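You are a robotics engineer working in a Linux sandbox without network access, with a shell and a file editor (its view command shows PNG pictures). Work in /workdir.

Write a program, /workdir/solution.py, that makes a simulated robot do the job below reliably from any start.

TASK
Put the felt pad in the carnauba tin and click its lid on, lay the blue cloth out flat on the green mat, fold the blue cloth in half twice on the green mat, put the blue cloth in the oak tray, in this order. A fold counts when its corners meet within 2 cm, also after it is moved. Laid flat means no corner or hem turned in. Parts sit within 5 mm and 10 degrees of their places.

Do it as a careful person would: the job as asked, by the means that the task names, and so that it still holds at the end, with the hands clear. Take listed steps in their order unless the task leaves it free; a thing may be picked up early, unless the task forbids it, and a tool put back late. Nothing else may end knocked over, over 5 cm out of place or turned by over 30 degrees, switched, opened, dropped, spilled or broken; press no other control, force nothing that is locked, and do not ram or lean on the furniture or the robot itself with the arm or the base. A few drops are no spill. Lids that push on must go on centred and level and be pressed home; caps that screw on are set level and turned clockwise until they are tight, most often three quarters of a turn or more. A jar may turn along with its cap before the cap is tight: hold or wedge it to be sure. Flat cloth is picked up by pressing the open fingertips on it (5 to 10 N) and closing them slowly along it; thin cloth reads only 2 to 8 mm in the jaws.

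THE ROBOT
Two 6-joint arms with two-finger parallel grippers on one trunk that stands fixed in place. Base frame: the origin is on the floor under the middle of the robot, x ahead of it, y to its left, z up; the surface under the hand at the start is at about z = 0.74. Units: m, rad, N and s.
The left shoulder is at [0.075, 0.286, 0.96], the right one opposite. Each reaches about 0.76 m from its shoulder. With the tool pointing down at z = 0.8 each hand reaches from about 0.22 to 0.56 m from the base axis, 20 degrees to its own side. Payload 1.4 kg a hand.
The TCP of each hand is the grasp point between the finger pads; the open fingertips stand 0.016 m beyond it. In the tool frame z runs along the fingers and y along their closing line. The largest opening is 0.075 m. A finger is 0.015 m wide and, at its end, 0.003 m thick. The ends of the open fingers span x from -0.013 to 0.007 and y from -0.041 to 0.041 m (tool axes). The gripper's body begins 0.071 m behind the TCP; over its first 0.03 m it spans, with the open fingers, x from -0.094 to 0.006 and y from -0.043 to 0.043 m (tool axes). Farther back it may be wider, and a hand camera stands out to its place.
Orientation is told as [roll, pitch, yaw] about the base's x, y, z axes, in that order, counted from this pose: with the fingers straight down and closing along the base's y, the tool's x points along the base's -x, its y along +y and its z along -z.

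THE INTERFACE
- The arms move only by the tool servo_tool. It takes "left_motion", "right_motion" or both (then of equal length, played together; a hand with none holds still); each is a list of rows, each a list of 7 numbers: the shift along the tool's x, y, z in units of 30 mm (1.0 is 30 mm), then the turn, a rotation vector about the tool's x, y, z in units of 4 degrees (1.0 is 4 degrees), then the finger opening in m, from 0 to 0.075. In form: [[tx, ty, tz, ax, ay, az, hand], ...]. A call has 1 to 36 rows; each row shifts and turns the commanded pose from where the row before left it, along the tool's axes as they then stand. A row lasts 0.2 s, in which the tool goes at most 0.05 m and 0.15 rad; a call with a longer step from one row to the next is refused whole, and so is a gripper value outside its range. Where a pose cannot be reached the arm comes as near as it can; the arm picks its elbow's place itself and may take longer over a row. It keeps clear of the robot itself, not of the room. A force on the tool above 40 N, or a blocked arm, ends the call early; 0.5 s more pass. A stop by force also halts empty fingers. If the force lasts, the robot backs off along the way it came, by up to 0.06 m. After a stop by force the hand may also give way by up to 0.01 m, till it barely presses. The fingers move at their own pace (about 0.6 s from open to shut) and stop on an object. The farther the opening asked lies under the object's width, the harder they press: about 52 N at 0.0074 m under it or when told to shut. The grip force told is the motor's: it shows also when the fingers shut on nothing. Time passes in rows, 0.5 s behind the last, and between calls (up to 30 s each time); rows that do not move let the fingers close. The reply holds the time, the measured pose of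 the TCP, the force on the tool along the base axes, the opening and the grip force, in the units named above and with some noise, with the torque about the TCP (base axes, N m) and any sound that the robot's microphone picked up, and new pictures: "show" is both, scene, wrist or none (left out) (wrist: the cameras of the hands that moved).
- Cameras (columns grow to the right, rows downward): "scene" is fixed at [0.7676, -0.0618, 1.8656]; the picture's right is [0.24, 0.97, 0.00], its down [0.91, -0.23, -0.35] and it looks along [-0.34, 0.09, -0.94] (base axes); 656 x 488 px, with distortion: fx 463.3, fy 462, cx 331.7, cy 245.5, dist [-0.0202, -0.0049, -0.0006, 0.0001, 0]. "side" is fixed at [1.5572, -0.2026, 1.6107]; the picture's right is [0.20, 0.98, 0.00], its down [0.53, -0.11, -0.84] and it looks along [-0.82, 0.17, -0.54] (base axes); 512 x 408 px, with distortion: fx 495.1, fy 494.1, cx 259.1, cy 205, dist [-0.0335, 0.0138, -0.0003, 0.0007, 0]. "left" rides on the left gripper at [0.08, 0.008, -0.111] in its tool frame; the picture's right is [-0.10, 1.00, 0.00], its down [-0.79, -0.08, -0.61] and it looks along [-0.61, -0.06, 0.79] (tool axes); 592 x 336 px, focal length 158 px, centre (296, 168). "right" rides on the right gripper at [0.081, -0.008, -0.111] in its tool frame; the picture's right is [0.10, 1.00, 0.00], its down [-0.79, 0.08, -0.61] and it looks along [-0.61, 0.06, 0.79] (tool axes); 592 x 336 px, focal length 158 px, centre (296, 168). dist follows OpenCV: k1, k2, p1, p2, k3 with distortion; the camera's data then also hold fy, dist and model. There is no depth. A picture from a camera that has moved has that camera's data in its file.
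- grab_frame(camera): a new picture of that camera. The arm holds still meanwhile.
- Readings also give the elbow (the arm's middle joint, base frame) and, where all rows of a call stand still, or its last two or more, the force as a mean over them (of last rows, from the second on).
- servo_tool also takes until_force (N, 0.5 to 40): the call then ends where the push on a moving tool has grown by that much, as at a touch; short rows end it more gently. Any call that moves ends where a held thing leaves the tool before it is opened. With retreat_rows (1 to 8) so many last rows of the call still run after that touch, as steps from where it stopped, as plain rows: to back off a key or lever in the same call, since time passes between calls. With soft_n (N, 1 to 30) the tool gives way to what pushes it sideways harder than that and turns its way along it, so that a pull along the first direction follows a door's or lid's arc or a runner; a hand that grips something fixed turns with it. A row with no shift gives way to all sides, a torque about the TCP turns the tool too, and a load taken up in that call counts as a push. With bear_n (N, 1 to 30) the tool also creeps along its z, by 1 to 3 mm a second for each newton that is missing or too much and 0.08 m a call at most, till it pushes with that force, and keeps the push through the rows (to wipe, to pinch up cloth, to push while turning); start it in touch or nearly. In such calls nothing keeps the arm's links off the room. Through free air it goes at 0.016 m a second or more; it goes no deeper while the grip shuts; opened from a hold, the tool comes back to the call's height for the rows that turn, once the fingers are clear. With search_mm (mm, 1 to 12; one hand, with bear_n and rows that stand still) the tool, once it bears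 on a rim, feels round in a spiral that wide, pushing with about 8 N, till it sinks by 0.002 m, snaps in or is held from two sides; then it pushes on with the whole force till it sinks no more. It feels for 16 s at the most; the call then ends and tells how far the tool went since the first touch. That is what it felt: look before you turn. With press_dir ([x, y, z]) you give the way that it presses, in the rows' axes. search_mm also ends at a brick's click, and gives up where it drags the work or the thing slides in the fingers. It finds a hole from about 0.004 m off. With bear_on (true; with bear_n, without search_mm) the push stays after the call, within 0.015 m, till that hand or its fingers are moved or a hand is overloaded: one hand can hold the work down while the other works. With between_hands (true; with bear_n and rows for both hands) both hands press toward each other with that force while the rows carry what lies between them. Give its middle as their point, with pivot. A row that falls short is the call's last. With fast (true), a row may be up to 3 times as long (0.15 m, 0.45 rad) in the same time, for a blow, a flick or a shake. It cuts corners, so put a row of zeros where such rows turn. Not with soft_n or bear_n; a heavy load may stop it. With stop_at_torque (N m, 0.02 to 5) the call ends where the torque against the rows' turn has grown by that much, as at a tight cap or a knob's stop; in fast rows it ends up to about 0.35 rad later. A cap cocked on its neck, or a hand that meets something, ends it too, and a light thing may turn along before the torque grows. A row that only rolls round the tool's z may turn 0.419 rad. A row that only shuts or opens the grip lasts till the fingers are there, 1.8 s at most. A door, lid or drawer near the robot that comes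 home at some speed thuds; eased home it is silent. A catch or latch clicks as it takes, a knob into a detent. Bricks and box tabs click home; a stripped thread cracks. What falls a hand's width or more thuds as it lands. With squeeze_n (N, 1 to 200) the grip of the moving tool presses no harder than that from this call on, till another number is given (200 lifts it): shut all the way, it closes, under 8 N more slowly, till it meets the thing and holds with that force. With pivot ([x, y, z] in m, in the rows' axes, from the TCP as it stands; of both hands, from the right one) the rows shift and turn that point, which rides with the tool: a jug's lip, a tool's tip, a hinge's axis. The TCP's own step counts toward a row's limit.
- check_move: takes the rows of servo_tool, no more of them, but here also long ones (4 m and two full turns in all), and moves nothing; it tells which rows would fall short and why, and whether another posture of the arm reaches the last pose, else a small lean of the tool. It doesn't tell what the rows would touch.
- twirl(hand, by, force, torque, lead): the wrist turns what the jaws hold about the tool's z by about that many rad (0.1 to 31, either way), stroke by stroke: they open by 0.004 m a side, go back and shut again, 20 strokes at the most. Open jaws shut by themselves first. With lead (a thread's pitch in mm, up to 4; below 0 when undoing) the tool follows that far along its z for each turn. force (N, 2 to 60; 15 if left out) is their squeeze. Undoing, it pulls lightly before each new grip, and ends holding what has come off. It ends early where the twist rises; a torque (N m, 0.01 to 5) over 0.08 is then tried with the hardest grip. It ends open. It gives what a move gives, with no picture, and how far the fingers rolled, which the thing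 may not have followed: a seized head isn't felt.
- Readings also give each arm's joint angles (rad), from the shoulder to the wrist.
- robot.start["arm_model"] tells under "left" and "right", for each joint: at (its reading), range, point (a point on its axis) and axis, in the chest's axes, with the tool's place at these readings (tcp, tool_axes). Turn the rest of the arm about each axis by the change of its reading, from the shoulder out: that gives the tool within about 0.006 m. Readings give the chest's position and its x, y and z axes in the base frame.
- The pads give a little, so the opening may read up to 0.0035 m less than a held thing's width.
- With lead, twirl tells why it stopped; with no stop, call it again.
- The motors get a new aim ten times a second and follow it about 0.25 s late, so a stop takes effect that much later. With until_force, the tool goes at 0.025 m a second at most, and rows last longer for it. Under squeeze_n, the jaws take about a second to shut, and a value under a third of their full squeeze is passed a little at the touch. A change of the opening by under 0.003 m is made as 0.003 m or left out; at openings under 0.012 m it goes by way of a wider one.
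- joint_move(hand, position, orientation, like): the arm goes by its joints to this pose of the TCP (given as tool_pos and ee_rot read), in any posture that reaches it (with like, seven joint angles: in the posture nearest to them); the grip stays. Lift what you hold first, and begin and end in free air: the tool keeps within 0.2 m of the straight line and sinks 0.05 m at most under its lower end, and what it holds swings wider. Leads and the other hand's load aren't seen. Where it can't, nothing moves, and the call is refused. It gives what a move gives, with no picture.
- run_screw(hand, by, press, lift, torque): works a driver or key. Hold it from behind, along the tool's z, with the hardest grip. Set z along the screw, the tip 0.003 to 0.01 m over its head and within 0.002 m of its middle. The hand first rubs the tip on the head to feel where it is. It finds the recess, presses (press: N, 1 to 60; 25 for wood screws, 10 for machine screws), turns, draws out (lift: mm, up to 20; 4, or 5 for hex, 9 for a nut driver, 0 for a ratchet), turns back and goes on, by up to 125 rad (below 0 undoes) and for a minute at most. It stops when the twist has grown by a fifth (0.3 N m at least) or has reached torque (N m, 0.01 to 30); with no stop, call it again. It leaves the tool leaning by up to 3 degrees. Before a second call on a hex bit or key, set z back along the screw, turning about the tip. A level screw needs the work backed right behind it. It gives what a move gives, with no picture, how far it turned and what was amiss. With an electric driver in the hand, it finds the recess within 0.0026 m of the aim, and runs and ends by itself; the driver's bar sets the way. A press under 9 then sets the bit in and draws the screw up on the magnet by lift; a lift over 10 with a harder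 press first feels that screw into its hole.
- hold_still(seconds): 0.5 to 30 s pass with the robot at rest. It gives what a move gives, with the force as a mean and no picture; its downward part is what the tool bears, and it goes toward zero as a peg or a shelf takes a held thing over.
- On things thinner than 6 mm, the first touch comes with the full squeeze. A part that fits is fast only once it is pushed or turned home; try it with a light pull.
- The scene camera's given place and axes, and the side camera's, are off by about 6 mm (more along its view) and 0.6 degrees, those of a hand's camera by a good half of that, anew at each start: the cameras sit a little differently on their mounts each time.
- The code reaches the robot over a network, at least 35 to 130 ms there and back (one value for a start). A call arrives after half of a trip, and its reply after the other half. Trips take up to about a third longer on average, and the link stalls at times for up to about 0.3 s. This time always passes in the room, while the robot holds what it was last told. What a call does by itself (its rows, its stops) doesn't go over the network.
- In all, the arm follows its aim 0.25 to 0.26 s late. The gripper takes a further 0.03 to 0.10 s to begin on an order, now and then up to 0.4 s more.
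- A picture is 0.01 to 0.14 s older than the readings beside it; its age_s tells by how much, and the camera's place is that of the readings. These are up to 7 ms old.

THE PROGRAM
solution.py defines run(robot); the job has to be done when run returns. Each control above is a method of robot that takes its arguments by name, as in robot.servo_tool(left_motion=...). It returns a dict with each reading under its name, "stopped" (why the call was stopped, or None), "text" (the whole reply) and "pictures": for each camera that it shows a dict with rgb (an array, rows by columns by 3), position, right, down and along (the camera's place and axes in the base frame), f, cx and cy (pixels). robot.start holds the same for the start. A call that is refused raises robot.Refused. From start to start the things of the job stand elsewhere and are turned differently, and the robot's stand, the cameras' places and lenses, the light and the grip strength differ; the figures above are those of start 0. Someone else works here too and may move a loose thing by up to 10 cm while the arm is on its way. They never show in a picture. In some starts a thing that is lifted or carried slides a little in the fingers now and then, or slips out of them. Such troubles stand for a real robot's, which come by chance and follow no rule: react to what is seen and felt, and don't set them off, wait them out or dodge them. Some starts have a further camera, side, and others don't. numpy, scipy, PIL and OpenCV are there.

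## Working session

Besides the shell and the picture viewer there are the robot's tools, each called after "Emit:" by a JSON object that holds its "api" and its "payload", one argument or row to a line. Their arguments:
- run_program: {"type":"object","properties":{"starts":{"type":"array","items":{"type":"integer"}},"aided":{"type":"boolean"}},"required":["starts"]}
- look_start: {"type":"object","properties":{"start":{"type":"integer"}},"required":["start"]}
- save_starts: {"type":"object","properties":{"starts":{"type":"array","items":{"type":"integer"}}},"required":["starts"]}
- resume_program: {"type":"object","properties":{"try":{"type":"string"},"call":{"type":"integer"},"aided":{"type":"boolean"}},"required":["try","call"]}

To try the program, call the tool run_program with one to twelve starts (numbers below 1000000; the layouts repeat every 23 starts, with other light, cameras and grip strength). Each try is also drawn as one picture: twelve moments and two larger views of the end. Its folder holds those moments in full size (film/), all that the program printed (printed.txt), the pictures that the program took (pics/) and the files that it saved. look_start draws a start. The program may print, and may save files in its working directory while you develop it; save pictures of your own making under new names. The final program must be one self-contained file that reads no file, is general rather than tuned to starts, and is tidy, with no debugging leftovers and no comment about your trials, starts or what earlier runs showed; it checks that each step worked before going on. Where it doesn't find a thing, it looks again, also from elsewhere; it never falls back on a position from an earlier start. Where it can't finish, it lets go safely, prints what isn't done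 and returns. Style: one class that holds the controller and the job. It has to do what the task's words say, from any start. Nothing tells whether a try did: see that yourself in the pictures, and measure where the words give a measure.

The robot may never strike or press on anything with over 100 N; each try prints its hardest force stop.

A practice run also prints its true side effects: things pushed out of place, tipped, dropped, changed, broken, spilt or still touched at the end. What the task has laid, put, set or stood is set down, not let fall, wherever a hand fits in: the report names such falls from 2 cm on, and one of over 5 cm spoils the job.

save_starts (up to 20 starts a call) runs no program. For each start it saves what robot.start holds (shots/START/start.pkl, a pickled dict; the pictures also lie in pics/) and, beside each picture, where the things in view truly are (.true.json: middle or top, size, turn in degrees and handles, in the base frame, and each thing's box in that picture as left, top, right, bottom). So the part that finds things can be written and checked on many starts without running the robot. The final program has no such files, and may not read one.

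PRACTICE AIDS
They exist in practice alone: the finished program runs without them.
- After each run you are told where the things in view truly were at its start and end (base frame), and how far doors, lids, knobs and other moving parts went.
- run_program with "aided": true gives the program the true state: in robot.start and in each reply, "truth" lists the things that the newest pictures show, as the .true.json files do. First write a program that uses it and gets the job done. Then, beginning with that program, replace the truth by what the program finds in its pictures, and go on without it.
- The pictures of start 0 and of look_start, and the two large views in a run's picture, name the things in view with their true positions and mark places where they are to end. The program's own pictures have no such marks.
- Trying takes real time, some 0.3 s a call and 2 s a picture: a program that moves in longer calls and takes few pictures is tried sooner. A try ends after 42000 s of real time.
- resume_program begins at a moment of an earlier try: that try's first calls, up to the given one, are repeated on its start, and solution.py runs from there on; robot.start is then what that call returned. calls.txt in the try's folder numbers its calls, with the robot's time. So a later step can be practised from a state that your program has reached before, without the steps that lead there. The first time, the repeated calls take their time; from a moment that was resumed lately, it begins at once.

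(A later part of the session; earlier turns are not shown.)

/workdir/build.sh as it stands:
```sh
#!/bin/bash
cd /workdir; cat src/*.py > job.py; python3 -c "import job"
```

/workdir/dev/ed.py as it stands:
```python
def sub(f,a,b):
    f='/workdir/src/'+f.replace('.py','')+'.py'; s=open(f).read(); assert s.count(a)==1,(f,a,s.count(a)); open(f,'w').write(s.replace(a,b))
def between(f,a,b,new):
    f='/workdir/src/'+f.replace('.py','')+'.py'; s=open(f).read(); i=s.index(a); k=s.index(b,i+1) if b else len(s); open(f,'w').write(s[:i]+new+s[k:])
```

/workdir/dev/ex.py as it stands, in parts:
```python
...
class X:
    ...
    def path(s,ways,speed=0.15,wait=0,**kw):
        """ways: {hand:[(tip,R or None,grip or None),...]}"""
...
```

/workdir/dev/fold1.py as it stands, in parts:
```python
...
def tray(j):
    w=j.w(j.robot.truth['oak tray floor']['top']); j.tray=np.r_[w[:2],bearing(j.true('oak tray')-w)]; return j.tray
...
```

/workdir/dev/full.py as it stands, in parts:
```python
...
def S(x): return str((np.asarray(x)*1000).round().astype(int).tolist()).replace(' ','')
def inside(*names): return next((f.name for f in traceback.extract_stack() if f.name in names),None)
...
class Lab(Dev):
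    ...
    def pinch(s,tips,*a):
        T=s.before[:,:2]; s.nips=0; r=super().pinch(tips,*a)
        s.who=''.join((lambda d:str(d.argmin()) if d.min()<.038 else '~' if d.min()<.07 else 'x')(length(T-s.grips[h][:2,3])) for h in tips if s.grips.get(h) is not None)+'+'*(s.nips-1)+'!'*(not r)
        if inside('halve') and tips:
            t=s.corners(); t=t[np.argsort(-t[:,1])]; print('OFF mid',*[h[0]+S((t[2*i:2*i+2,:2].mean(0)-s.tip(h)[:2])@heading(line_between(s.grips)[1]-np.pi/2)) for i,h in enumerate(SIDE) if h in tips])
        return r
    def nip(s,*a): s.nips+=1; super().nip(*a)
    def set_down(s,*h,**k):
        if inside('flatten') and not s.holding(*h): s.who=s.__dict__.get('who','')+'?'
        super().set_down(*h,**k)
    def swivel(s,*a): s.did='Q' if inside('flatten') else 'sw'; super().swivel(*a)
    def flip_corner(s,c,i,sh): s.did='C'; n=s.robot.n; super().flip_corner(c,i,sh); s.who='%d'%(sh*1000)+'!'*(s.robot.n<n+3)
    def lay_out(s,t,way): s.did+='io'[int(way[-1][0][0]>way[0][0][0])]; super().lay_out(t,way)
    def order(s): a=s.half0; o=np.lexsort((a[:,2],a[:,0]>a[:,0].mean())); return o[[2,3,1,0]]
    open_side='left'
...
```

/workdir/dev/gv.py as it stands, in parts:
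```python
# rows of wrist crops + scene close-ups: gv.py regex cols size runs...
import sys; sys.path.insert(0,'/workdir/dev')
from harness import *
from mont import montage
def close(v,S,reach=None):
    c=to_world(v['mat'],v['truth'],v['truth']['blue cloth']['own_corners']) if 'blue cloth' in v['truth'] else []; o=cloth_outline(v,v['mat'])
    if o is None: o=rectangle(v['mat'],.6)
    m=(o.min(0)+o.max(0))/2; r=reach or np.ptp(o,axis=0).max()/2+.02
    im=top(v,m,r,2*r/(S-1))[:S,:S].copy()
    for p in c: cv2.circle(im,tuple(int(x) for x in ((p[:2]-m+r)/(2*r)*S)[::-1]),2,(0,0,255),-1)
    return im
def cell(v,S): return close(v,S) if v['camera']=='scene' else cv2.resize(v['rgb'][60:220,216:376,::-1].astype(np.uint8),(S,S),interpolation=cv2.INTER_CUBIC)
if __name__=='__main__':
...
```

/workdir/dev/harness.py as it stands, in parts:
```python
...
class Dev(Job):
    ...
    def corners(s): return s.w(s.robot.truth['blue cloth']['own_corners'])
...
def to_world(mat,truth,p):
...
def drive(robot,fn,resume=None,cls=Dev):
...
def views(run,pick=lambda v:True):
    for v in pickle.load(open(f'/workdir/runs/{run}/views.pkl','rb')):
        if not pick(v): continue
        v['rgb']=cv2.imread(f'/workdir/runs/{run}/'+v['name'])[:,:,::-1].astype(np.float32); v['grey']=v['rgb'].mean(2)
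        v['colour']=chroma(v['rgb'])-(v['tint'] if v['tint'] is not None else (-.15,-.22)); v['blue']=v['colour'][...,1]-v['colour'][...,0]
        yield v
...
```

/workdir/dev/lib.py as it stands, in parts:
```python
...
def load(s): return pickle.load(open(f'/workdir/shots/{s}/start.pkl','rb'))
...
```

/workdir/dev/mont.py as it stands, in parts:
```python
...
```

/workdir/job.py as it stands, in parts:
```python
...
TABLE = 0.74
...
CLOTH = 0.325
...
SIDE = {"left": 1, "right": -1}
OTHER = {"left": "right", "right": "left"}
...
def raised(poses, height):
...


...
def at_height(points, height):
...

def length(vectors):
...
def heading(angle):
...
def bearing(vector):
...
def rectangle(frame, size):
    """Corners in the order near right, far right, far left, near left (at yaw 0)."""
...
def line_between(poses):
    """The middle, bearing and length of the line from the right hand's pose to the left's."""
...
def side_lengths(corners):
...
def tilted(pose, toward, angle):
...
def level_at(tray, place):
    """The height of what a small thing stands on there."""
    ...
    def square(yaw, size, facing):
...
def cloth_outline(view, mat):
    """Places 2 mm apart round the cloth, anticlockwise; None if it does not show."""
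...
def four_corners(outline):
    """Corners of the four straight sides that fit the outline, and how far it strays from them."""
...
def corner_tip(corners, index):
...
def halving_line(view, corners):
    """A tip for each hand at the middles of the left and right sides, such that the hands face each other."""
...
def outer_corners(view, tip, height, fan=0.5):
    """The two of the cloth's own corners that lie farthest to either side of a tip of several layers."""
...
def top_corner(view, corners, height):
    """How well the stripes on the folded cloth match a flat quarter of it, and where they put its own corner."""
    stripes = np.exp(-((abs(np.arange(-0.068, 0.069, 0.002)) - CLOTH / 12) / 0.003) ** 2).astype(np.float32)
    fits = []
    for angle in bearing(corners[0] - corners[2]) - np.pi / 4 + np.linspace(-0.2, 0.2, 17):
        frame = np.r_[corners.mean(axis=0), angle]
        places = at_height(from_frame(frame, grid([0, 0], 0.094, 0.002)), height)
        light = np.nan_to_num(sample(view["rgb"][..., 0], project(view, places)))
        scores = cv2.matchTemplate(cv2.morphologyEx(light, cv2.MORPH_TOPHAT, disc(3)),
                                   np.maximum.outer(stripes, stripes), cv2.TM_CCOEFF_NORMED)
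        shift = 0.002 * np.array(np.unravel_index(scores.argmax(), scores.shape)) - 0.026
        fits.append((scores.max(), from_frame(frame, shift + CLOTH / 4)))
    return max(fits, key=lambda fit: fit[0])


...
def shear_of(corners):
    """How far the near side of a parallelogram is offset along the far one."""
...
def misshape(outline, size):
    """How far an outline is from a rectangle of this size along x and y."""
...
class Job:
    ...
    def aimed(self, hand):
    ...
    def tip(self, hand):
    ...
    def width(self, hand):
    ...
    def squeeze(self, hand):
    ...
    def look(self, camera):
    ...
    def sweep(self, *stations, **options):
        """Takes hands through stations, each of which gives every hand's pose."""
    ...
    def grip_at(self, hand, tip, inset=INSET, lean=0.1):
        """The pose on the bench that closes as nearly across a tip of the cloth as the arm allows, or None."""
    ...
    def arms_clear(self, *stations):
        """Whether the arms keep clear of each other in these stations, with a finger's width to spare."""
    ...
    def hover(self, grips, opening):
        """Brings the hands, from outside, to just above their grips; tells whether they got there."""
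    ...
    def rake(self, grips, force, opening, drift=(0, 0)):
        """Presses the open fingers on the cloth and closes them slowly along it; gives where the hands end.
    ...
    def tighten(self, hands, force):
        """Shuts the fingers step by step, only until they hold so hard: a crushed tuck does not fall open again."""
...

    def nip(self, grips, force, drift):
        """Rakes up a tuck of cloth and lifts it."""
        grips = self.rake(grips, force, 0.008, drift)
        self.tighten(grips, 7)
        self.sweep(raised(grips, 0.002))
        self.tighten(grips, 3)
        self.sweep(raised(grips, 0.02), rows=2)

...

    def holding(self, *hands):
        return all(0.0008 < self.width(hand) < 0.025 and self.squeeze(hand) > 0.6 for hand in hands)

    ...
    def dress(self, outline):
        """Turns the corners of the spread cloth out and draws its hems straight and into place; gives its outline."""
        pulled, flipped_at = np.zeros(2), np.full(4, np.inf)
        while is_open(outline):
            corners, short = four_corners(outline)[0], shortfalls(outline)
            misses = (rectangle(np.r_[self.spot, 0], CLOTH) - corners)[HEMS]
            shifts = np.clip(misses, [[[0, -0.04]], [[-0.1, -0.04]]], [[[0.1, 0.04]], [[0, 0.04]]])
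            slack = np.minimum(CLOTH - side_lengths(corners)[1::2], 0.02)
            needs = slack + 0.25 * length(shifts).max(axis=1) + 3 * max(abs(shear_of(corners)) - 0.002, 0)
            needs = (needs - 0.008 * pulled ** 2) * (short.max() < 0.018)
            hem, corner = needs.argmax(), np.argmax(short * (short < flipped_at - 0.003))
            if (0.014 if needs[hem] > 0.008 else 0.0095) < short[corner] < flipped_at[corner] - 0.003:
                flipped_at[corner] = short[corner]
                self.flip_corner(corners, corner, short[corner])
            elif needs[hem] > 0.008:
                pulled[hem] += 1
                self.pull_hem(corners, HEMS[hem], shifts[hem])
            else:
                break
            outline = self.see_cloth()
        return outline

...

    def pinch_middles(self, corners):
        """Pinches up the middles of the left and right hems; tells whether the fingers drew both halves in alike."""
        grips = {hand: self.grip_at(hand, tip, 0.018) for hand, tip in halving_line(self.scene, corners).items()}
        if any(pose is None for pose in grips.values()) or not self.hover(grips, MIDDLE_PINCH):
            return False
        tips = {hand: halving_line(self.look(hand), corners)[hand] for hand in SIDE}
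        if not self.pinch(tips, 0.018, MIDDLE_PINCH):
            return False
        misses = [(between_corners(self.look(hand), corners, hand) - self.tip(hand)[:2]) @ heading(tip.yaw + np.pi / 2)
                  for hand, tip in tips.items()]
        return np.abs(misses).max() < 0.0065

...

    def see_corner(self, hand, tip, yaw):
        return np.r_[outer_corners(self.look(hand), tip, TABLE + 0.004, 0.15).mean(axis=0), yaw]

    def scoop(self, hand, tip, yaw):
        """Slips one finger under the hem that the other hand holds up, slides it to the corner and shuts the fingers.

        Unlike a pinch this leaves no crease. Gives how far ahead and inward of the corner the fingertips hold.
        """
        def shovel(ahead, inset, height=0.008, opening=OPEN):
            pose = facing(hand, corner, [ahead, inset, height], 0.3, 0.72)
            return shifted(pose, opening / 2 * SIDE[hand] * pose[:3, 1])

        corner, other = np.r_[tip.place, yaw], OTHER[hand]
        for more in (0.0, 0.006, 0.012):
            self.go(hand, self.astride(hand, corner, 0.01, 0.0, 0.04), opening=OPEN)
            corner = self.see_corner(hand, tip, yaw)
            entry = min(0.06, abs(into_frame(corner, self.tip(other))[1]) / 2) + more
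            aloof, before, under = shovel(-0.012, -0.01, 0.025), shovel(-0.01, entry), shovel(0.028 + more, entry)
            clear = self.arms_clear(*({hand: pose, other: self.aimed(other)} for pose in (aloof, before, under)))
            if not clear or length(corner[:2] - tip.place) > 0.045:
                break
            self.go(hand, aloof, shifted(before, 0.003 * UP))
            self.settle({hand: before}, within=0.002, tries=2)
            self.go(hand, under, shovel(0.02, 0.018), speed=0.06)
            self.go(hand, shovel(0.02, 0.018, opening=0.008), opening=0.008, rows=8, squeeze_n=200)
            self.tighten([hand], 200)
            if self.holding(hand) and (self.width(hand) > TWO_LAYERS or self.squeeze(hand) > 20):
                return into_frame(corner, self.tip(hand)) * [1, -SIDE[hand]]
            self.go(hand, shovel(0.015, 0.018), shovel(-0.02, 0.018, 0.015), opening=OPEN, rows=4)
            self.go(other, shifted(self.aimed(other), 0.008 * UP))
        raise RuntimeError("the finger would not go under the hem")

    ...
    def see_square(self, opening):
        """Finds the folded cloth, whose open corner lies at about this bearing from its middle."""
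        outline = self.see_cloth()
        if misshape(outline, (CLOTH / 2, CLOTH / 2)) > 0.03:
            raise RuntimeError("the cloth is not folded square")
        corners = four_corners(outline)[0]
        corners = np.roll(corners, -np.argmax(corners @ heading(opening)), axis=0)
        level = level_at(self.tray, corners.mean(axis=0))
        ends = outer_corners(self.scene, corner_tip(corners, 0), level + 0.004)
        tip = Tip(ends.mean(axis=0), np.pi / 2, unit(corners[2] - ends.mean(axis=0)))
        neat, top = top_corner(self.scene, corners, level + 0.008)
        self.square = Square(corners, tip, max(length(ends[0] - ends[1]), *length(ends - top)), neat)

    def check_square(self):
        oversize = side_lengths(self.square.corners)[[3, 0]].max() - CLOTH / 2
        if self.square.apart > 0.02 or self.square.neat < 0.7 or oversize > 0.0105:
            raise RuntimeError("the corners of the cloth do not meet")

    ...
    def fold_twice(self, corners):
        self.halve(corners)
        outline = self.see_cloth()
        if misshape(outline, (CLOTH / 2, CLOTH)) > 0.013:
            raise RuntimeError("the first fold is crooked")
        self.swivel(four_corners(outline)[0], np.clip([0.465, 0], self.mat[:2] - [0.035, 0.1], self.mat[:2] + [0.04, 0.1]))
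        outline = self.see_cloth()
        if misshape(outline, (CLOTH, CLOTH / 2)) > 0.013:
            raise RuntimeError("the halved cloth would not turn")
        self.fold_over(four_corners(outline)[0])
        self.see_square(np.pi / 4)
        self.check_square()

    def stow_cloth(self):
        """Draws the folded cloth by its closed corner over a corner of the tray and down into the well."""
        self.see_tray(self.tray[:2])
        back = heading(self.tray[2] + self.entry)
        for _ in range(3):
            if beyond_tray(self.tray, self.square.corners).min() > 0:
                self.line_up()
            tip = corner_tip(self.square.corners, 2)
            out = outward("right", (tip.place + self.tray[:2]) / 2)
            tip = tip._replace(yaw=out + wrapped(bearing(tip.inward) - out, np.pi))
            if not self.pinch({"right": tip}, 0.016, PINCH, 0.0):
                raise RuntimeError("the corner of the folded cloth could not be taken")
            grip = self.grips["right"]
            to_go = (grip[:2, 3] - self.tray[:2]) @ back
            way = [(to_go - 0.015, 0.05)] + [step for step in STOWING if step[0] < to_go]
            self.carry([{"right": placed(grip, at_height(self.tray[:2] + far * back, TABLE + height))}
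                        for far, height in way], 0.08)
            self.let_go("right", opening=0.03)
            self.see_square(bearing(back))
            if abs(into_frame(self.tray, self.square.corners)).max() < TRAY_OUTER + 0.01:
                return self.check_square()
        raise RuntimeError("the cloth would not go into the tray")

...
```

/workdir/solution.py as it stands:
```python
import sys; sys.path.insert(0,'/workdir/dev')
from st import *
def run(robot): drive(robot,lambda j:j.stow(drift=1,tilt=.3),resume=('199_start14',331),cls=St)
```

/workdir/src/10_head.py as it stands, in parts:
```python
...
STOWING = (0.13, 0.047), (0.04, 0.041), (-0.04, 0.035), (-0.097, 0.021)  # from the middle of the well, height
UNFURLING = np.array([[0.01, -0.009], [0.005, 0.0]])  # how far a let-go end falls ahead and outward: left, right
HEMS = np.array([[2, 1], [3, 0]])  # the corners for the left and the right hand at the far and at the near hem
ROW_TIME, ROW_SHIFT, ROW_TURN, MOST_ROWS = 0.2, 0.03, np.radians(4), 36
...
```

View /workdir/view/m2.png

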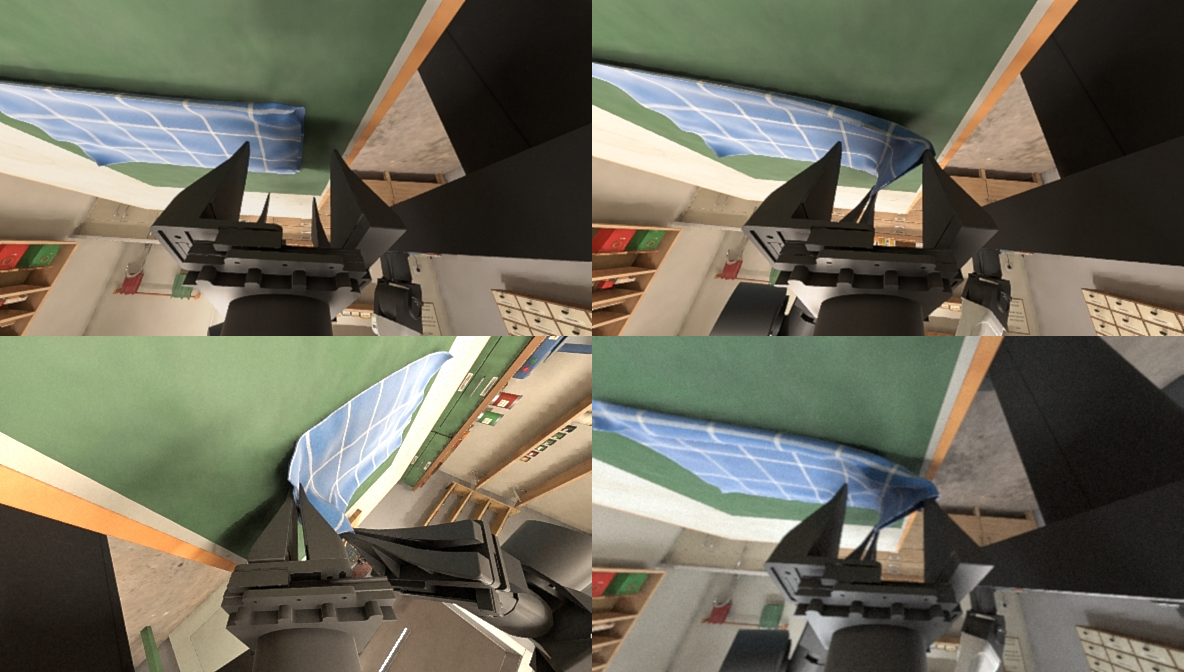

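```bash
cd /workdir && cat > dev/t3.py <<'E'
from harness import *
import glob
for p in sorted(glob.glob('/workdir/runs/19[68]_*')+glob.glob('/workdir/runs/189_*')):
    run=os.path.basename(p); V=pickle.load(open(p+'/views.pkl','rb')); out=[]
    names=set()
    for k,v in enumerate(V):
        if v['tag']=='sw': names.add(v['name'])
        if v['tag']=='see_corner' and v['widths'][OTHER[v['camera']]]<.02 and v['widths'][v['camera']]>.05: names.add(v['name'])
    for v in views(run,lambda v:v['name'] in names):
        if v['camera']=='scene': c=four_corners(cloth_outline(v,v['mat']))[0]; continue
        h=v['camera']; tip=corner_tip(c,3 if h=='left' else 0); o=v['hands'][OTHER[h]][:3,3]
        e=[at_height(outer_corners(v,tip,TABLE+z,.15).mean(0),TABLE+z) for z in (.004,.02)]
        out.append('%s%s d%d,%d'%(h[0],((e[0][:2]-tip.place)*[1000,-1000*SIDE[h]]).round().astype(int).tolist(),*[1000*length(x-o) for x in e]))
    if out: print(run[:3]+'/'+run[9:],' '.join(out).replace(', ',','))
E
cd dev && python t3.py
```

```text
189/1 l[1,26] d123,135 r[-3,31] d109,123
189/12 l[-4,17] d134,145 r[23,26] d113,130
189/15 l[-4,14] d135,145 r[-1,18] d122,135
189/16 l[-1,19] d124,134 r[-1,15] d111,124
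189/17 l[2,11] d136,148 l[-2,10] d140,149 l[-10,15] d140,148
189/2 l[-7,8] d129,139 r[8,6] d120,132
189/21 l[-4,20] d125,135 r[-3,15] d111,124
189/4 l[-2,18] d134,146 r[21,-8] d135,146
189/6 l[5,39] d102,113 r[16,-3] d123,135
196/0 l[6,9] d139,149 r[1,18] d122,136 l[-2,10] d137,147 r[8,20] d115,129
196/10 l[-1,24] d126,138 r[17,40] d104,120 l[-8,21] d133,145 r[13,20] d118,134
196/14 l[-1,13] d136,147 r[8,38] d101,116 l[2,10] d136,147 r[0,23] d112,126
196/17 l[-2,14] d134,145 r[10,23] d113,128
196/19 l[9,20] d128,140 r[-11,29] d116,129 l[-4,15] d119,130 r[21,7] d111,124
196/2 l[-3,20] d129,141 r[12,18] d117,132
196/22 l[1,17] d121,131 r[-11,26] d100,111
196/3 l[4,9] d133,145 r[7,30] d105,121
196/8 l[0,4] d129,138 r[37,5] d112,125
196/9 l[-7,23] d120,130 r[-16,33] d103,111
198/0 l[1,20] d131,143 r[-24,40] d102,111
198/1 l[0,17] d130,142 r[-1,29] d111,125 l[-3,22] d125,138 r[13,26] d110,125
198/11 l[7,18] d123,135 r[10,31] d98,114
198/13 l[-1,19] d128,140 r[9,20] d110,125
198/14 l[4,16] d121,132 r[-12,34] d96,106
198/16 l[1,15] d132,142 r[12,23] d108,123
198/19 l[-6,16] d128,138 r[-18,30] d107,116
198/3 l[-5,8] d139,150 r[4,22] d117,134
198/4 l[-2,23] d123,134 r[-41,43] d106,113
198/5 l[5,13] d133,144 r[0,23] d110,124
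198/6 l[7,23] d124,137 r[-4,25] d110,124
198/8 l[-2,9] d137,147 r[-3,27] d113,126
```

```bash
cd /workdir/dev && cat > e.py <<'E'
from ed import *
sub('10_head','UNFURLING = np.array([[0.01, -0.009], [0.005, 0.0]])','UNFURLING = np.array([[0.003, -0.008], [0.001, 0.0]])')
between('70_cloth','    def nip(self','    def holding(','''    def nip(self, grips, force, drift=(0, 0)):
        """Rakes up a tuck of cloth and lifts it; tells whether it rose evenly, rather than in a wad."""
        grips = self.rake(grips, force, 0.008, drift)
        wadded = any(self.width(hand) > 0.0088 and self.squeeze(hand) > 7 for hand in grips)
        self.tighten(grips, 7)
        self.sweep(raised(grips, 0.002))
        self.tighten(grips, 3)
        self.sweep(raised(grips, 0.02), rows=2)
        return not wadded

    def pinch(self, tips, inset=INSET, opening=PINCH, lean=0.1, drift=(0, 0), tilt=0.0):
        """Pinches the cloth up at each hand's tip, deeper and wider where that fails; tells whether all hold.

        A tilt toward the drift sets the leading finger higher, as on several layers.
        """
        for more in (0.0, 0.005, 0.012):
            grips = {hand: self.grip_at(hand, tip, inset + more, lean) for hand, tip in tips.items()
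                     if not (more and self.holding(hand))}
            if not grips or any(pose is None for pose in grips.values()):
                break
            gap = min(opening + 2 * more, WIDE_PINCH)
            grips = raised({hand: tilted(pose, bearing(np.array(drift)), tilt) for hand, pose in grips.items()},
                           gap / 2 * np.sin(tilt))
            if not self.hover(grips, gap):
                break
            self.nip(grips, max(6.5, 140 * opening) + 200 * more, drift)
        return self.holding(*tips)

''')
between('70_cloth','    def pinch_middles(','        misses = [(between','''    def pinch_middles(self, corners):
        """Pinches up the middles of the left and right hems; tells whether the fingers drew both halves in alike."""
        for close_up in (False, True):
            tips = {hand: halving_line(self.look(hand) if close_up else self.scene, corners)[hand] for hand in SIDE}
            grips = {hand: self.grip_at(hand, tip, 0.018) for hand, tip in tips.items()}
            if any(pose is None for pose in grips.values()) or not self.hover(grips, MIDDLE_PINCH):
                return False
        if not (self.nip(grips, 8.5) and self.holding(*SIDE)):
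            return False
''')
sub('70_cloth','''            corner = self.see_corner(hand, tip, yaw)
''','''            corner[:2] = np.clip(self.see_corner(hand, tip, yaw)[:2], tip.place - [0.02, 0.035], tip.place + 0.035)
''')
sub('70_cloth','''            clear = self.arms_clear(*({hand: pose, other: self.aimed(other)} for pose in (aloof, before, under)))
            if not clear or length(corner[:2] - tip.place) > 0.045:
''','''            if not self.arms_clear(*({hand: pose, other: self.aimed(other)} for pose in (aloof, before, under))):
''')
sub('70_cloth','''            if not self.pinch({"right": tip}, 0.016, PINCH, 0.0):''','''            if not self.pinch({"right": tip}, 0.014, PINCH, 0.0, tip.inward, 0.3):''')
sub('70_cloth','''            to_go = (grip[:2, 3] - self.tray[:2]) @ back''','''            to_go = (self.tip("right")[:2] - self.tray[:2]) @ back''')
sub('42_cloth_vision','shift + CLOTH / 4)))','shift + CLOTH / 4 - 0.006)))')
sub('70_cloth','''max(length(ends[0] - ends[1]), *length(ends - top)), neat)''','''max(length(ends[0] - ends[1]) - 0.003, *length(ends - top)), neat)''')
sub('70_cloth','self.square.neat < 0.7 or','self.square.neat < 0.66 or')
sub('70_cloth','''misshape(outline, (CLOTH / 2, CLOTH)) > 0.013''','''misshape(outline, (CLOTH / 2, CLOTH)) > 0.015''')
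sub('70_cloth','''            misses = (rectangle(np.r_[self.spot, 0], CLOTH) - corners)[HEMS]''','''            misses = (rectangle(np.r_[self.spot, 0], CLOTH) - corners)[HEMS]''')
E
python e.py && cat t2.py
```

```text
import sys; sys.path.insert(0,'/workdir/dev')
from gv import *
from full import S
for r,n,tray,t in pickle.load(open('dev/sq.pkl','rb')):
    v,=views(r,lambda v:v['n']==n); c=four_corners(cloth_outline(v,v['mat']))[0]; c=np.roll(c,-length(c-t[0,:2]).argmin(),axis=0); lv=TRAY_FLOOR if tray else TABLE
    d=length(t[:,None,:2]-t[:,:2]).max()
    if d>.045: continue
    e=outer_corners(v,corner_tip(c,0),lv+.004); neat,top_=top_corner(v,c,lv+.008); F=np.r_[c[0],bearing(c[0]-c[2])-np.pi/4]; I=lambda p:S(into_frame(F,p))
    print(r[1:3]+'/'+r.split('start')[1],'mT'[int(tray)],S(d),I(t),'e',I(e),'t',I(top_),'%.0f'%(100*neat))
```

```bash
cd /workdir && ./build.sh && cat > dev/t4.py <<'E'
import sys,glob; sys.path.insert(0,'/workdir/dev')
from gv import *
R=[]
for p in sorted(sum((glob.glob(f'/workdir/runs/{a}_*') for a in sys.argv[1:]),[])):
  r=os.path.basename(p)
  for v in views(r,lambda v:v['tag']=='f2'):
    t=to_world(v['mat'],v['truth'],v['truth']['blue cloth']['own_corners']); o=cloth_outline(v,v['mat'])
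    if misshape(o,(CLOTH/2,CLOTH/2))>.03: continue
    c=four_corners(o)[0]; c=np.roll(c,-length(c-t.mean(0)[:2]).argmin(),axis=0); lv=level_at(v['tray'],c.mean(0))
    d=length(t[:,None,:2]-t[:,:2]).max()
    e=outer_corners(v,corner_tip(c,0),lv+.004); neat,top_=top_corner(v,c,lv+.008)
    R.append((r[1:3]+'/'+r.split('start')[1]+'mT'[int(lv>TABLE)],1000*d,1000*length(e[0]-e[1]),1000*length(e-top_).max(),100*neat,1000*(side_lengths(c)[[3,0]].max()-CLOTH/2)))
pickle.dump(R,open('/workdir/dev/R.pkl','wb'))
for r in sorted(R,key=lambda r:r[1]): print('%s %.0f: e%.0f t%.0f n%.0f s%.0f'%r,end=' | ')
E
python dev/t4.py 189 196 198
```

```text
89/21m 6: e14 t8 n92 s2 | 89/21m 6: e11 t9 n90 s4 | 89/21m 6: e11 t10 n91 s3 | 89/21T 9: e8 t10 n79 s-2 | 98/3m 10: e25 t21 n95 s5 | 96/9T 10: e6 t15 n79 s7 | 89/15T 10: e8 t9 n78 s-3 | 89/15m 11: e16 t12 n90 s0 | 89/15m 11: e18 t13 n90 s1 | 96/9m 11: e14 t13 n92 s2 | 96/9m 12: e16 t13 n93 s4 | 96/2T 12: e19 t14 n83 s3 | 96/2m 13: e16 t10 n91 s2 | 96/2m 13: e15 t8 n92 s-1 | 98/6m 14: e9 t12 n90 s3 | 89/1m 14: e23 t16 n88 s6 | 89/12m 14: e11 t9 n94 s-6 | 98/1m 14: e11 t7 n69 s2 | 89/1m 15: e23 t19 n88 s4 | 98/6m 15: e9 t10 n92 s-1 | 89/16m 15: e8 t17 n86 s7 | 89/12m 15: e7 t7 n93 s-5 | 89/16T 15: e5 t9 n93 s-0 | 98/13m 15: e6 t12 n91 s4 | 89/12m 15: e14 t11 n87 s-3 | 98/13m 16: e8 t16 n91 s6 | 98/1m 16: e12 t12 n86 s9 | 98/13m 16: e8 t15 n90 s6 | 89/12T 16: e14 t11 n78 s7 | 89/1T 16: e17 t13 n81 s3 | 89/16m 16: e18 t17 n85 s5 | 96/17m 17: e18 t14 n85 s-1 | 96/17m 17: e17 t11 n81 s0 | 98/1m 17: e18 t18 n87 s9 | 96/17m 17: e15 t13 n84 s-1 | 96/17T 17: e19 t17 n88 s14 | 89/2T 18: e13 t18 n85 s4 | 98/14m 19: e21 t14 n82 s2 | 96/0m 22: e29 t15 n85 s4 | 98/13T 23: e9 t22 n88 s6 | 98/6T 23: e5 t22 n73 s9 | 98/19m 24: e29 t23 n70 s7 | 96/22m 25: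 e23 t24 n82 s-8 | 96/14m 26: e31 t22 n91 s1 | 96/10m 27: e20 t11 n91 s5 | 96/10m 28: e19 t14 n90 s-2 | 98/1T 28: e10 t26 n77 s7 | 98/8T 29: e4 t14 n85 s8 | 96/14m 30: e35 t33 n89 s12 | 96/10T 31: e33 t28 n72 s-2 | 98/8m 31: e17 t10 n94 s7 | 98/8m 31: e18 t10 n91 s8 | 98/8m 31: e24 t13 n92 s8 | 96/8m 31: e36 t27 n82 s-1 | 98/11m 31: e7 t7 n90 s2 | 98/16m 31: e39 t27 n82 s1 | 98/11m 31: e10 t9 n91 s5 | 98/11T 32: e10 t14 n83 s2 | 98/11m 32: e6 t7 n89 s1 | 96/3m 34: e31 t17 n91 s9 | 96/10m 36: e23 t18 n83 s10 | 96/19m 37: e43 t28 n71 s8 | 96/19m 51: e33 t28 n90 s19 | 89/6T 51: e48 t47 n87 s17 | 96/0m 62: e59 t30 n94 s20 | 89/6m 139: e20 t44 n36 s4 | 98/5m 140: e45 t32 n80 s3 | 89/6m 141: e22 t41 n36 s2 | 89/2m 163: e11 t9 n53 s5 | 89/2m 163: e12 t11 n49 s6 | 
```

```bash
cd /workdir/dev && cat > e.py <<'E'
from ed import *
sub('70_cloth','''        pulled, flipped_at = np.zeros(2), np.full(4, np.inf)
''','''        goal, pulled, flipped_at = rectangle(np.r_[self.spot, 0], CLOTH) + SKEW, np.zeros(2), np.full(4, np.inf)
''')
sub('70_cloth','''            misses = (rectangle(np.r_[self.spot, 0], CLOTH) - corners)[HEMS]
            shifts = np.clip(misses, [[[0''','''            shifts = np.clip((goal - corners)[HEMS], [[[0''')
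sub('70_cloth','''            needs = slack + 0.25 * length(shifts).max(axis=1) + 3 * max(abs(shear_of(corners)) - 0.002, 0)
''','''            shear = max(abs(shear_of(corners) - shear_of(goal)) - 0.003, 0)
            needs = slack + 0.25 * length(shifts).max(axis=1) + 3 * shear
''')
sub('10_head','HEMS = np','''SKEW = 0.002 * np.array([[0, -1], [0, 1], [0, 1], [0, -1]])  # gives the outer layer its longer way round the fold
HEMS = np''')
E
python e.py && cd .. && ./build.sh && python - <<'E'
import re
s=open('/workdir/dev/full.py').read()
a=s.index("        if inside('halve') and tips:"); b=s.index("        return r\n    def nip")
s=s[:a]+s[b:]
s=s.replace("    def nip(s,*a): s.nips+=1; super().nip(*a)\n","""    nips=0
    def nip(s,*a):
        s.nips+=1; r=super().nip(*a)
        if inside('halve'):
            t=s.corners(); t=t[np.argsort(-t[:,1])]; print('OFF mid'+'WAD'*(not r)+'!'*(not s.holding(*SIDE)),*[h[0]+S((t[2*i:2*i+2,:2].mean(0)-s.tip(h)[:2])@heading(line_between(s.grips)[1]-np.pi/2)) for i,h in enumerate(SIDE)])
        if inside('stow_cloth'): print('OFF w%.1f/%.0f'%(1000*s.width('right'),s.squeeze('right')))
        return r
""")
open('/workdir/dev/full.py','w').write(s)
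E
cat > dev/batch.py <<'E'
import sys; sys.path.insert(0,'/workdir/dev')
from full import *
class X(Lab): cap=850
def run(robot): drive(robot,lambda j:j.run(),cls=X)
E
cp dev/batch.py solution.py; python -c "import solution"
```

```text
(no output)
```

Emit:
{"api": "run_program", "payload": {
  "starts": [2,4,5,7,9,12,15,17,18,20,21,22],
  "aided": true
}}

```text
start 2: the program ran to its end; ended at 857 s after 475 calls; force stops 0; side effects: none; picture: runs/201_start2/film.png
truly, at the start (base frame, m): felt pad middle [0.4, -0.487, 0.757], turned -152.0 degrees; carnauba tin lid middle [0.28, -0.398, 0.765], turned 118.0 degrees; blue cloth middle [0.446, 0.201, 0.76], its own corners [[0.408, 0.254, 0.741], [0.347, 0.184, 0.757], [0.532, 0.161, 0.741], [0.526, 0.308, 0.741]], 24% lying open; green mat top [0.42, -0.18, 0.74], turned -90.0 degrees; oak tray top [0.392, -0.515, 0.748], turned -152.0 degrees; carnauba wax tin middle [0.364, -0.354, 0.769], turned -152.0 degrees; oak tray middle [0.373, -0.478, 0.756], turned -152.0 degrees
truly, at the end (base frame, m): felt pad middle [0.36, -0.414, 0.777], turned -159.0 degrees; carnauba tin lid middle [0.36, -0.414, 0.787], turned 134.0 degrees; blue cloth middle [0.433, -0.141, 0.743], its own corners [[0.267, -0.003, 0.743], [0.585, 0.02, 0.754], [0.588, -0.3, 0.746], [0.275, -0.293, 0.745]], 91% lying open; green mat top [0.42, -0.18, 0.74], turned -90.0 degrees; oak tray top [0.39, -0.575, 0.748], turned -151.0 degrees; oak tray middle [0.37, -0.538, 0.756], turned -151.0 degrees; carnauba wax tin middle [0.36, -0.414, 0.769], turned -152.0 degrees
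EXC Exception('cap') real 1682 cpu 14

start 4: the program ran to its end; ended at 883 s after 496 calls; force stops 0; side effects: none; picture: runs/201_start4/film.png
truly, at the start (base frame, m): felt pad middle [0.512, -0.299, 0.757], turned 146.0 degrees; carnauba tin lid middle [0.533, -0.151, 0.765], turned 56.0 degrees; blue cloth middle [0.575, 0.292, 0.76], its own corners [[0.563, 0.361, 0.741], [0.483, 0.311, 0.752], [0.651, 0.264, 0.742], [0.685, 0.324, 0.741]], 22% lying open; green mat top [0.52, -0.03, 0.74], turned -90.0 degrees; oak tray top [0.484, -0.306, 0.748], turned 146.0 degrees; oak tray middle [0.507, -0.271, 0.756], turned 146.0 degrees
truly, at the end (base frame, m): felt pad middle [0.609, -0.334, 0.777], turned 149.0 degrees; carnauba tin lid middle [0.609, -0.332, 0.787], turned 49.0 degrees; blue cloth middle [0.568, -0.015, 0.746], its own corners [[0.655, 0.052, 0.748], [0.648, 0.065, 0.75], [0.636, 0.059, 0.741], [0.631, 0.061, 0.742]], 26% lying open; green mat top [0.52, -0.03, 0.74], turned -90.0 degrees; oak tray top [0.481, -0.436, 0.748], turned 147.0 degrees; oak tray middle [0.504, -0.401, 0.756], turned 147.0 degrees
EXC Exception('cap') real 1857 cpu 15

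start 5: the program ran to its end; ended at 895 s after 490 calls; force stops 1, the hardest at 40 N; side effects: none; picture: runs/201_start5/film.png
truly, at the start (base frame, m): felt pad middle [0.456, -0.479, 0.757], turned -21.0 degrees; carnauba tin lid middle [0.469, -0.628, 0.765], turned -111.0 degrees; blue cloth middle [0.556, 0.204, 0.76], its own corners [[0.527, 0.264, 0.741], [0.475, 0.183, 0.753], [0.625, 0.195, 0.741], [0.6, 0.32, 0.741]], 22% lying open; green mat top [0.52, -0.13, 0.74], turned -90.0 degrees; oak tray top [0.483, -0.466, 0.748], turned -21.0 degrees; carnauba wax tin middle [0.38, -0.594, 0.769], turned -21.0 degrees; oak tray middle [0.468, -0.505, 0.756], turned -21.0 degrees
truly, at the end (base frame, m): felt pad middle [0.388, -0.6, 0.777], turned -32.0 degrees; carnauba tin lid middle [0.387, -0.598, 0.787], turned -72.0 degrees; blue cloth middle [0.494, -0.453, 0.752], its own corners [[0.461, -0.348, 0.756], [0.467, -0.355, 0.769], [0.461, -0.353, 0.769], [0.46, -0.349, 0.749]], 26% lying open; green mat top [0.52, -0.13, 0.74], turned -90.0 degrees; oak tray top [0.486, -0.468, 0.748], turned -20.0 degrees; carnauba wax tin middle [0.387, -0.598, 0.769], turned -10.0 degrees; oak tray middle [0.472, -0.507, 0.756], turned -20.0 degrees
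 real 1744 cpu 17

start 7: the program ran to its end; ended at 540 s after 309 calls; force stops 0; side effects: none; picture: runs/201_start7/film.png
truly, at the start (base frame, m): felt pad middle [0.443, -0.473, 0.757], turned 91.0 degrees; carnauba tin lid middle [0.576, -0.406, 0.765], turned 1.0 degrees; blue cloth middle [0.496, 0.241, 0.758], its own corners [[0.444, 0.27, 0.741], [0.416, 0.173, 0.75], [0.589, 0.243, 0.743], [0.544, 0.37, 0.741]], 26% lying open; green mat top [0.47, -0.08, 0.74], turned -90.0 degrees; oak tray top [0.421, -0.454, 0.748], turned 91.0 degrees; oak tray middle [0.463, -0.453, 0.756], turned 91.0 degrees; carnauba wax tin middle [0.578, -0.501, 0.769], turned 91.0 degrees
truly, at the end (base frame, m): felt pad middle [0.577, -0.504, 0.777], turned 90.0 degrees; carnauba tin lid middle [0.577, -0.502, 0.787], turned -10.0 degrees; blue cloth middle [0.417, -0.455, 0.753], its own corners [[0.496, -0.379, 0.751], [0.493, -0.379, 0.749], [0.492, -0.377, 0.761], [0.498, -0.381, 0.761]], 25% lying open; green mat top [0.47, -0.08, 0.74], turned -90.0 degrees; oak tray top [0.419, -0.453, 0.748], turned 90.0 degrees; oak tray middle [0.461, -0.452, 0.756], turned 90.0 degrees
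 real 1030 cpu 11

start 9: the program ran to its end; ended at 985 s after 540 calls; force stops 0; side effects: none; picture: runs/201_start9/film.png
truly, at the start (base frame, m): felt pad middle [0.369, -0.44, 0.757], turned 124.0 degrees; carnauba tin lid middle [0.442, -0.311, 0.765], turned 34.0 degrees; blue cloth middle [0.417, 0.241, 0.757], its own corners [[0.367, 0.282, 0.741], [0.336, 0.194, 0.741], [0.512, 0.245, 0.741], [0.515, 0.334, 0.741]], 27% lying open; green mat top [0.42, -0.13, 0.74], turned -90.0 degrees; oak tray top [0.339, -0.436, 0.748], turned 124.0 degrees; oak tray middle [0.374, -0.412, 0.756], turned 124.0 degrees; carnauba wax tin middle [0.496, -0.389, 0.769], turned 124.0 degrees
truly, at the end (base frame, m): felt pad middle [0.498, -0.394, 0.777], turned 140.0 degrees; carnauba tin lid middle [0.497, -0.393, 0.787], turned 25.0 degrees; blue cloth middle [0.337, -0.433, 0.752], its own corners [[0.349, -0.323, 0.762], [0.343, -0.327, 0.762], [0.344, -0.324, 0.751], [0.343, -0.326, 0.754]], 26% lying open; green mat top [0.42, -0.13, 0.74], turned -90.0 degrees; oak tray top [0.341, -0.445, 0.748], turned 126.0 degrees; oak tray middle [0.375, -0.42, 0.756], turned 126.0 degrees; carnauba wax tin middle [0.497, -0.393, 0.769], turned 126.0 degrees
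 real 2104 cpu 18

start 12: the program ran to its end; ended at 865 s after 478 calls; force stops 1, the hardest at 46 N; side effects: none; picture: runs/201_start12/film.png
truly, at the start (base frame, m): felt pad middle [0.382, -0.345, 0.757], turned 147.0 degrees; carnauba tin lid middle [0.4, -0.197, 0.765], turned 57.0 degrees; blue cloth middle [0.4, 0.231, 0.76], its own corners [[0.376, 0.287, 0.741], [0.306, 0.224, 0.741], [0.427, 0.244, 0.786], [0.46, 0.341, 0.741]], 21% lying open; green mat top [0.42, -0.08, 0.74], turned -90.0 degrees; oak tray top [0.353, -0.352, 0.748], turned 147.0 degrees; oak tray middle [0.376, -0.317, 0.756], turned 147.0 degrees; carnauba wax tin middle [0.48, -0.248, 0.769], turned 147.0 degrees
truly, at the end (base frame, m): felt pad middle [0.553, -0.371, 0.777], turned 166.0 degrees; carnauba tin lid middle [0.553, -0.37, 0.787], turned 50.0 degrees; blue cloth middle [0.551, -0.048, 0.743], its own corners [[0.385, 0.105, 0.746], [0.441, -0.182, 0.758], [0.656, -0.196, 0.751], [0.637, 0.111, 0.745]], 85% lying open; green mat top [0.42, -0.08, 0.74], turned -90.0 degrees; oak tray top [0.431, -0.48, 0.748], turned 150.0 degrees; oak tray middle [0.452, -0.443, 0.756], turned 150.0 degrees
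EXC Exception('cap') real 1709 cpu 14

start 15: the program ran to its end; ended at 853 s after 494 calls; force stops 0; side effects: none; picture: runs/201_start15/film.png
truly, at the start (base frame, m): felt pad middle [0.542, -0.405, 0.757], turned 150.0 degrees; carnauba tin lid middle [0.552, -0.257, 0.765], turned 60.0 degrees; blue cloth middle [0.541, 0.337, 0.76], its own corners [[0.52, 0.39, 0.741], [0.455, 0.349, 0.757], [0.607, 0.346, 0.743], [0.605, 0.453, 0.741]], 22% lying open; green mat top [0.52, -0.03, 0.74], turned -90.0 degrees; oak tray top [0.514, -0.415, 0.748], turned 150.0 degrees; oak tray middle [0.535, -0.378, 0.756], turned 150.0 degrees
truly, at the end (base frame, m): felt pad middle [0.633, -0.308, 0.777], turned 163.0 degrees; carnauba tin lid middle [0.635, -0.307, 0.787], turned 42.0 degrees; blue cloth middle [0.392, 0.0, 0.747], its own corners [[0.447, 0.163, 0.741], [0.43, -0.16, 0.741], [0.448, -0.16, 0.741], [0.449, 0.152, 0.745]], 44% lying open; green mat top [0.52, -0.03, 0.74], turned -90.0 degrees; oak tray top [0.514, -0.419, 0.748], turned 151.0 degrees
EXC Exception('cap') real 1794 cpu 13

start 17: the program ran to its end; ended at 729 s after 428 calls; force stops 0; side effects: none; picture: runs/201_start17/film.png
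truly, at the start (base frame, m): felt pad middle [0.519, -0.381, 0.757], turned 158.0 degrees; carnauba tin lid middle [0.508, -0.233, 0.765], turned 68.0 degrees; blue cloth middle [0.437, 0.286, 0.759], its own corners [[0.415, 0.345, 0.741], [0.347, 0.279, 0.747], [0.501, 0.28, 0.741], [0.501, 0.408, 0.741]], 22% lying open; green mat top [0.47, -0.08, 0.74], turned -90.0 degrees; oak tray top [0.492, -0.394, 0.748], turned 158.0 degrees; oak tray middle [0.508, -0.355, 0.756], turned 158.0 degrees
truly, at the end (base frame, m): felt pad middle [0.606, -0.273, 0.777], turned 174.0 degrees; carnauba tin lid middle [0.607, -0.273, 0.787], turned 33.0 degrees; blue cloth middle [0.502, -0.391, 0.752], its own corners [[0.453, -0.293, 0.758], [0.453, -0.29, 0.757], [0.463, -0.295, 0.761], [0.469, -0.287, 0.754]], 27% lying open; green mat top [0.47, -0.08, 0.74], turned -90.0 degrees; oak tray top [0.498, -0.396, 0.748], turned 156.0 degrees
 real 1375 cpu 14

start 18: the program ran to its end; ended at 984 s after 595 calls; force stops 0; side effects: none; picture: runs/201_start18/film.png
truly, at the start (base frame, m): felt pad middle [0.5, -0.459, 0.757], turned -164.0 degrees; carnauba tin lid middle [0.4, -0.348, 0.765], turned 106.0 degrees; blue cloth middle [0.447, 0.22, 0.759], its own corners [[0.404, 0.268, 0.741], [0.353, 0.187, 0.743], [0.542, 0.179, 0.741], [0.535, 0.324, 0.741]], 27% lying open; green mat top [0.47, -0.13, 0.74], turned -90.0 degrees; oak tray top [0.487, -0.486, 0.748], turned -164.0 degrees; oak tray middle [0.475, -0.445, 0.756], turned -164.0 degrees; carnauba wax tin middle [0.491, -0.322, 0.769], turned -164.0 degrees
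truly, at the end (base frame, m): felt pad middle [0.492, -0.321, 0.777], turned -146.0 degrees; carnauba tin lid middle [0.491, -0.324, 0.787], turned 139.0 degrees; blue cloth middle [0.502, -0.494, 0.752], its own corners [[0.571, -0.405, 0.761], [0.569, -0.407, 0.761], [0.572, -0.413, 0.762], [0.558, -0.425, 0.756]], 26% lying open; green mat top [0.47, -0.13, 0.74], turned -90.0 degrees; oak tray top [0.485, -0.488, 0.748], turned -164.0 degrees; oak tray middle [0.474, -0.447, 0.756], turned -164.0 degrees
 real 2098 cpu 17

start 20: the program ran to its end; ended at 659 s after 372 calls; force stops 0; side effects: none; picture: runs/201_start20/film.png
truly, at the start (base frame, m): felt pad middle [0.476, -0.414, 0.757], turned -8.0 degrees; carnauba tin lid middle [0.521, -0.556, 0.765], turned -98.0 degrees; blue cloth middle [0.5, 0.167, 0.758], its own corners [[0.441, 0.196, 0.741], [0.417, 0.104, 0.746], [0.614, 0.184, 0.741], [0.529, 0.294, 0.741]], 28% lying open; green mat top [0.52, -0.18, 0.74], turned -90.0 degrees; oak tray top [0.499, -0.395, 0.748], turned -8.0 degrees; carnauba wax tin middle [0.427, -0.542, 0.769], turned -8.0 degrees; oak tray middle [0.493, -0.437, 0.756], turned -8.0 degrees
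truly, at the end (base frame, m): felt pad middle [0.444, -0.546, 0.777], turned -22.0 degrees; carnauba tin lid middle [0.442, -0.547, 0.787], turned -74.0 degrees; blue cloth middle [0.518, -0.397, 0.753], its own corners [[0.444, -0.319, 0.753], [0.443, -0.321, 0.75], [0.451, -0.308, 0.755], [0.452, -0.304, 0.751]], 26% lying open; green mat top [0.52, -0.18, 0.74], turned -90.0 degrees; oak tray top [0.511, -0.398, 0.748], turned -8.0 degrees; carnauba wax tin middle [0.442, -0.547, 0.769], turned -4.0 degrees; oak tray middle [0.505, -0.44, 0.756], turned -8.0 degrees
 real 1215 cpu 13

start 21: the program ran to its end; ended at 598 s after 349 calls; force stops 0; side effects: none; picture: runs/201_start21/film.png
truly, at the start (base frame, m): felt pad middle [0.504, -0.333, 0.757], turned -21.0 degrees; carnauba tin lid middle [0.517, -0.482, 0.765], turned -111.0 degrees; blue cloth middle [0.523, 0.199, 0.757], its own corners [[0.497, 0.255, 0.741], [0.431, 0.195, 0.761], [0.625, 0.15, 0.743], [0.619, 0.284, 0.741]], 26% lying open; green mat top [0.52, -0.08, 0.74], turned -90.0 degrees; oak tray top [0.531, -0.32, 0.748], turned -21.0 degrees; carnauba wax tin middle [0.428, -0.448, 0.769], turned -21.0 degrees; oak tray middle [0.516, -0.359, 0.756], turned -21.0 degrees
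truly, at the end (base frame, m): felt pad middle [0.433, -0.455, 0.777], turned -39.0 degrees; carnauba tin lid middle [0.431, -0.455, 0.787], turned -53.0 degrees; blue cloth middle [0.531, -0.315, 0.753], its own corners [[0.491, -0.209, 0.75], [0.495, -0.216, 0.756], [0.5, -0.209, 0.754], [0.49, -0.215, 0.751]], 26% lying open; green mat top [0.52, -0.08, 0.74], turned -90.0 degrees; oak tray top [0.533, -0.326, 0.748], turned -21.0 degrees; carnauba wax tin middle [0.431, -0.455, 0.769], turned -22.0 degrees; oak tray middle [0.518, -0.366, 0.756], turned -21.0 degrees
 real 1221 cpu 13

start 22: the program ran to its end; ended at 492 s after 300 calls; force stops 1, the hardest at 40 N; side effects: none; picture: runs/201_start22/film.png
truly, at the start (base frame, m): felt pad middle [0.46, -0.38, 0.757], turned 28.0 degrees; carnauba tin lid middle [0.58, -0.468, 0.765], turned -62.0 degrees; blue cloth middle [0.541, 0.28, 0.759], its own corners [[0.508, 0.339, 0.741], [0.457, 0.274, 0.753], [0.629, 0.248, 0.741], [0.631, 0.371, 0.753]], 22% lying open; green mat top [0.52, -0.08, 0.74], turned -90.0 degrees; oak tray top [0.467, -0.351, 0.748], turned 28.0 degrees; carnauba wax tin middle [0.496, -0.512, 0.769], turned 28.0 degrees; oak tray middle [0.487, -0.388, 0.756], turned 28.0 degrees
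truly, at the end (base frame, m): felt pad middle [0.495, -0.524, 0.777], turned 15.0 degrees; carnauba tin lid middle [0.496, -0.526, 0.787], turned -56.0 degrees; blue cloth middle [0.464, -0.366, 0.754], its own corners [[0.486, -0.267, 0.765], [0.486, -0.255, 0.749], [0.489, -0.256, 0.753], [0.496, -0.263, 0.754]], 24% lying open; green mat top [0.52, -0.08, 0.74], turned -90.0 degrees; oak tray top [0.466, -0.364, 0.748], turned 28.0 degrees; carnauba wax tin middle [0.496, -0.526, 0.769], turned 29.0 degrees; oak tray middle [0.486, -0.401, 0.756], turned 28.0 degrees
 real 920 cpu 11
```

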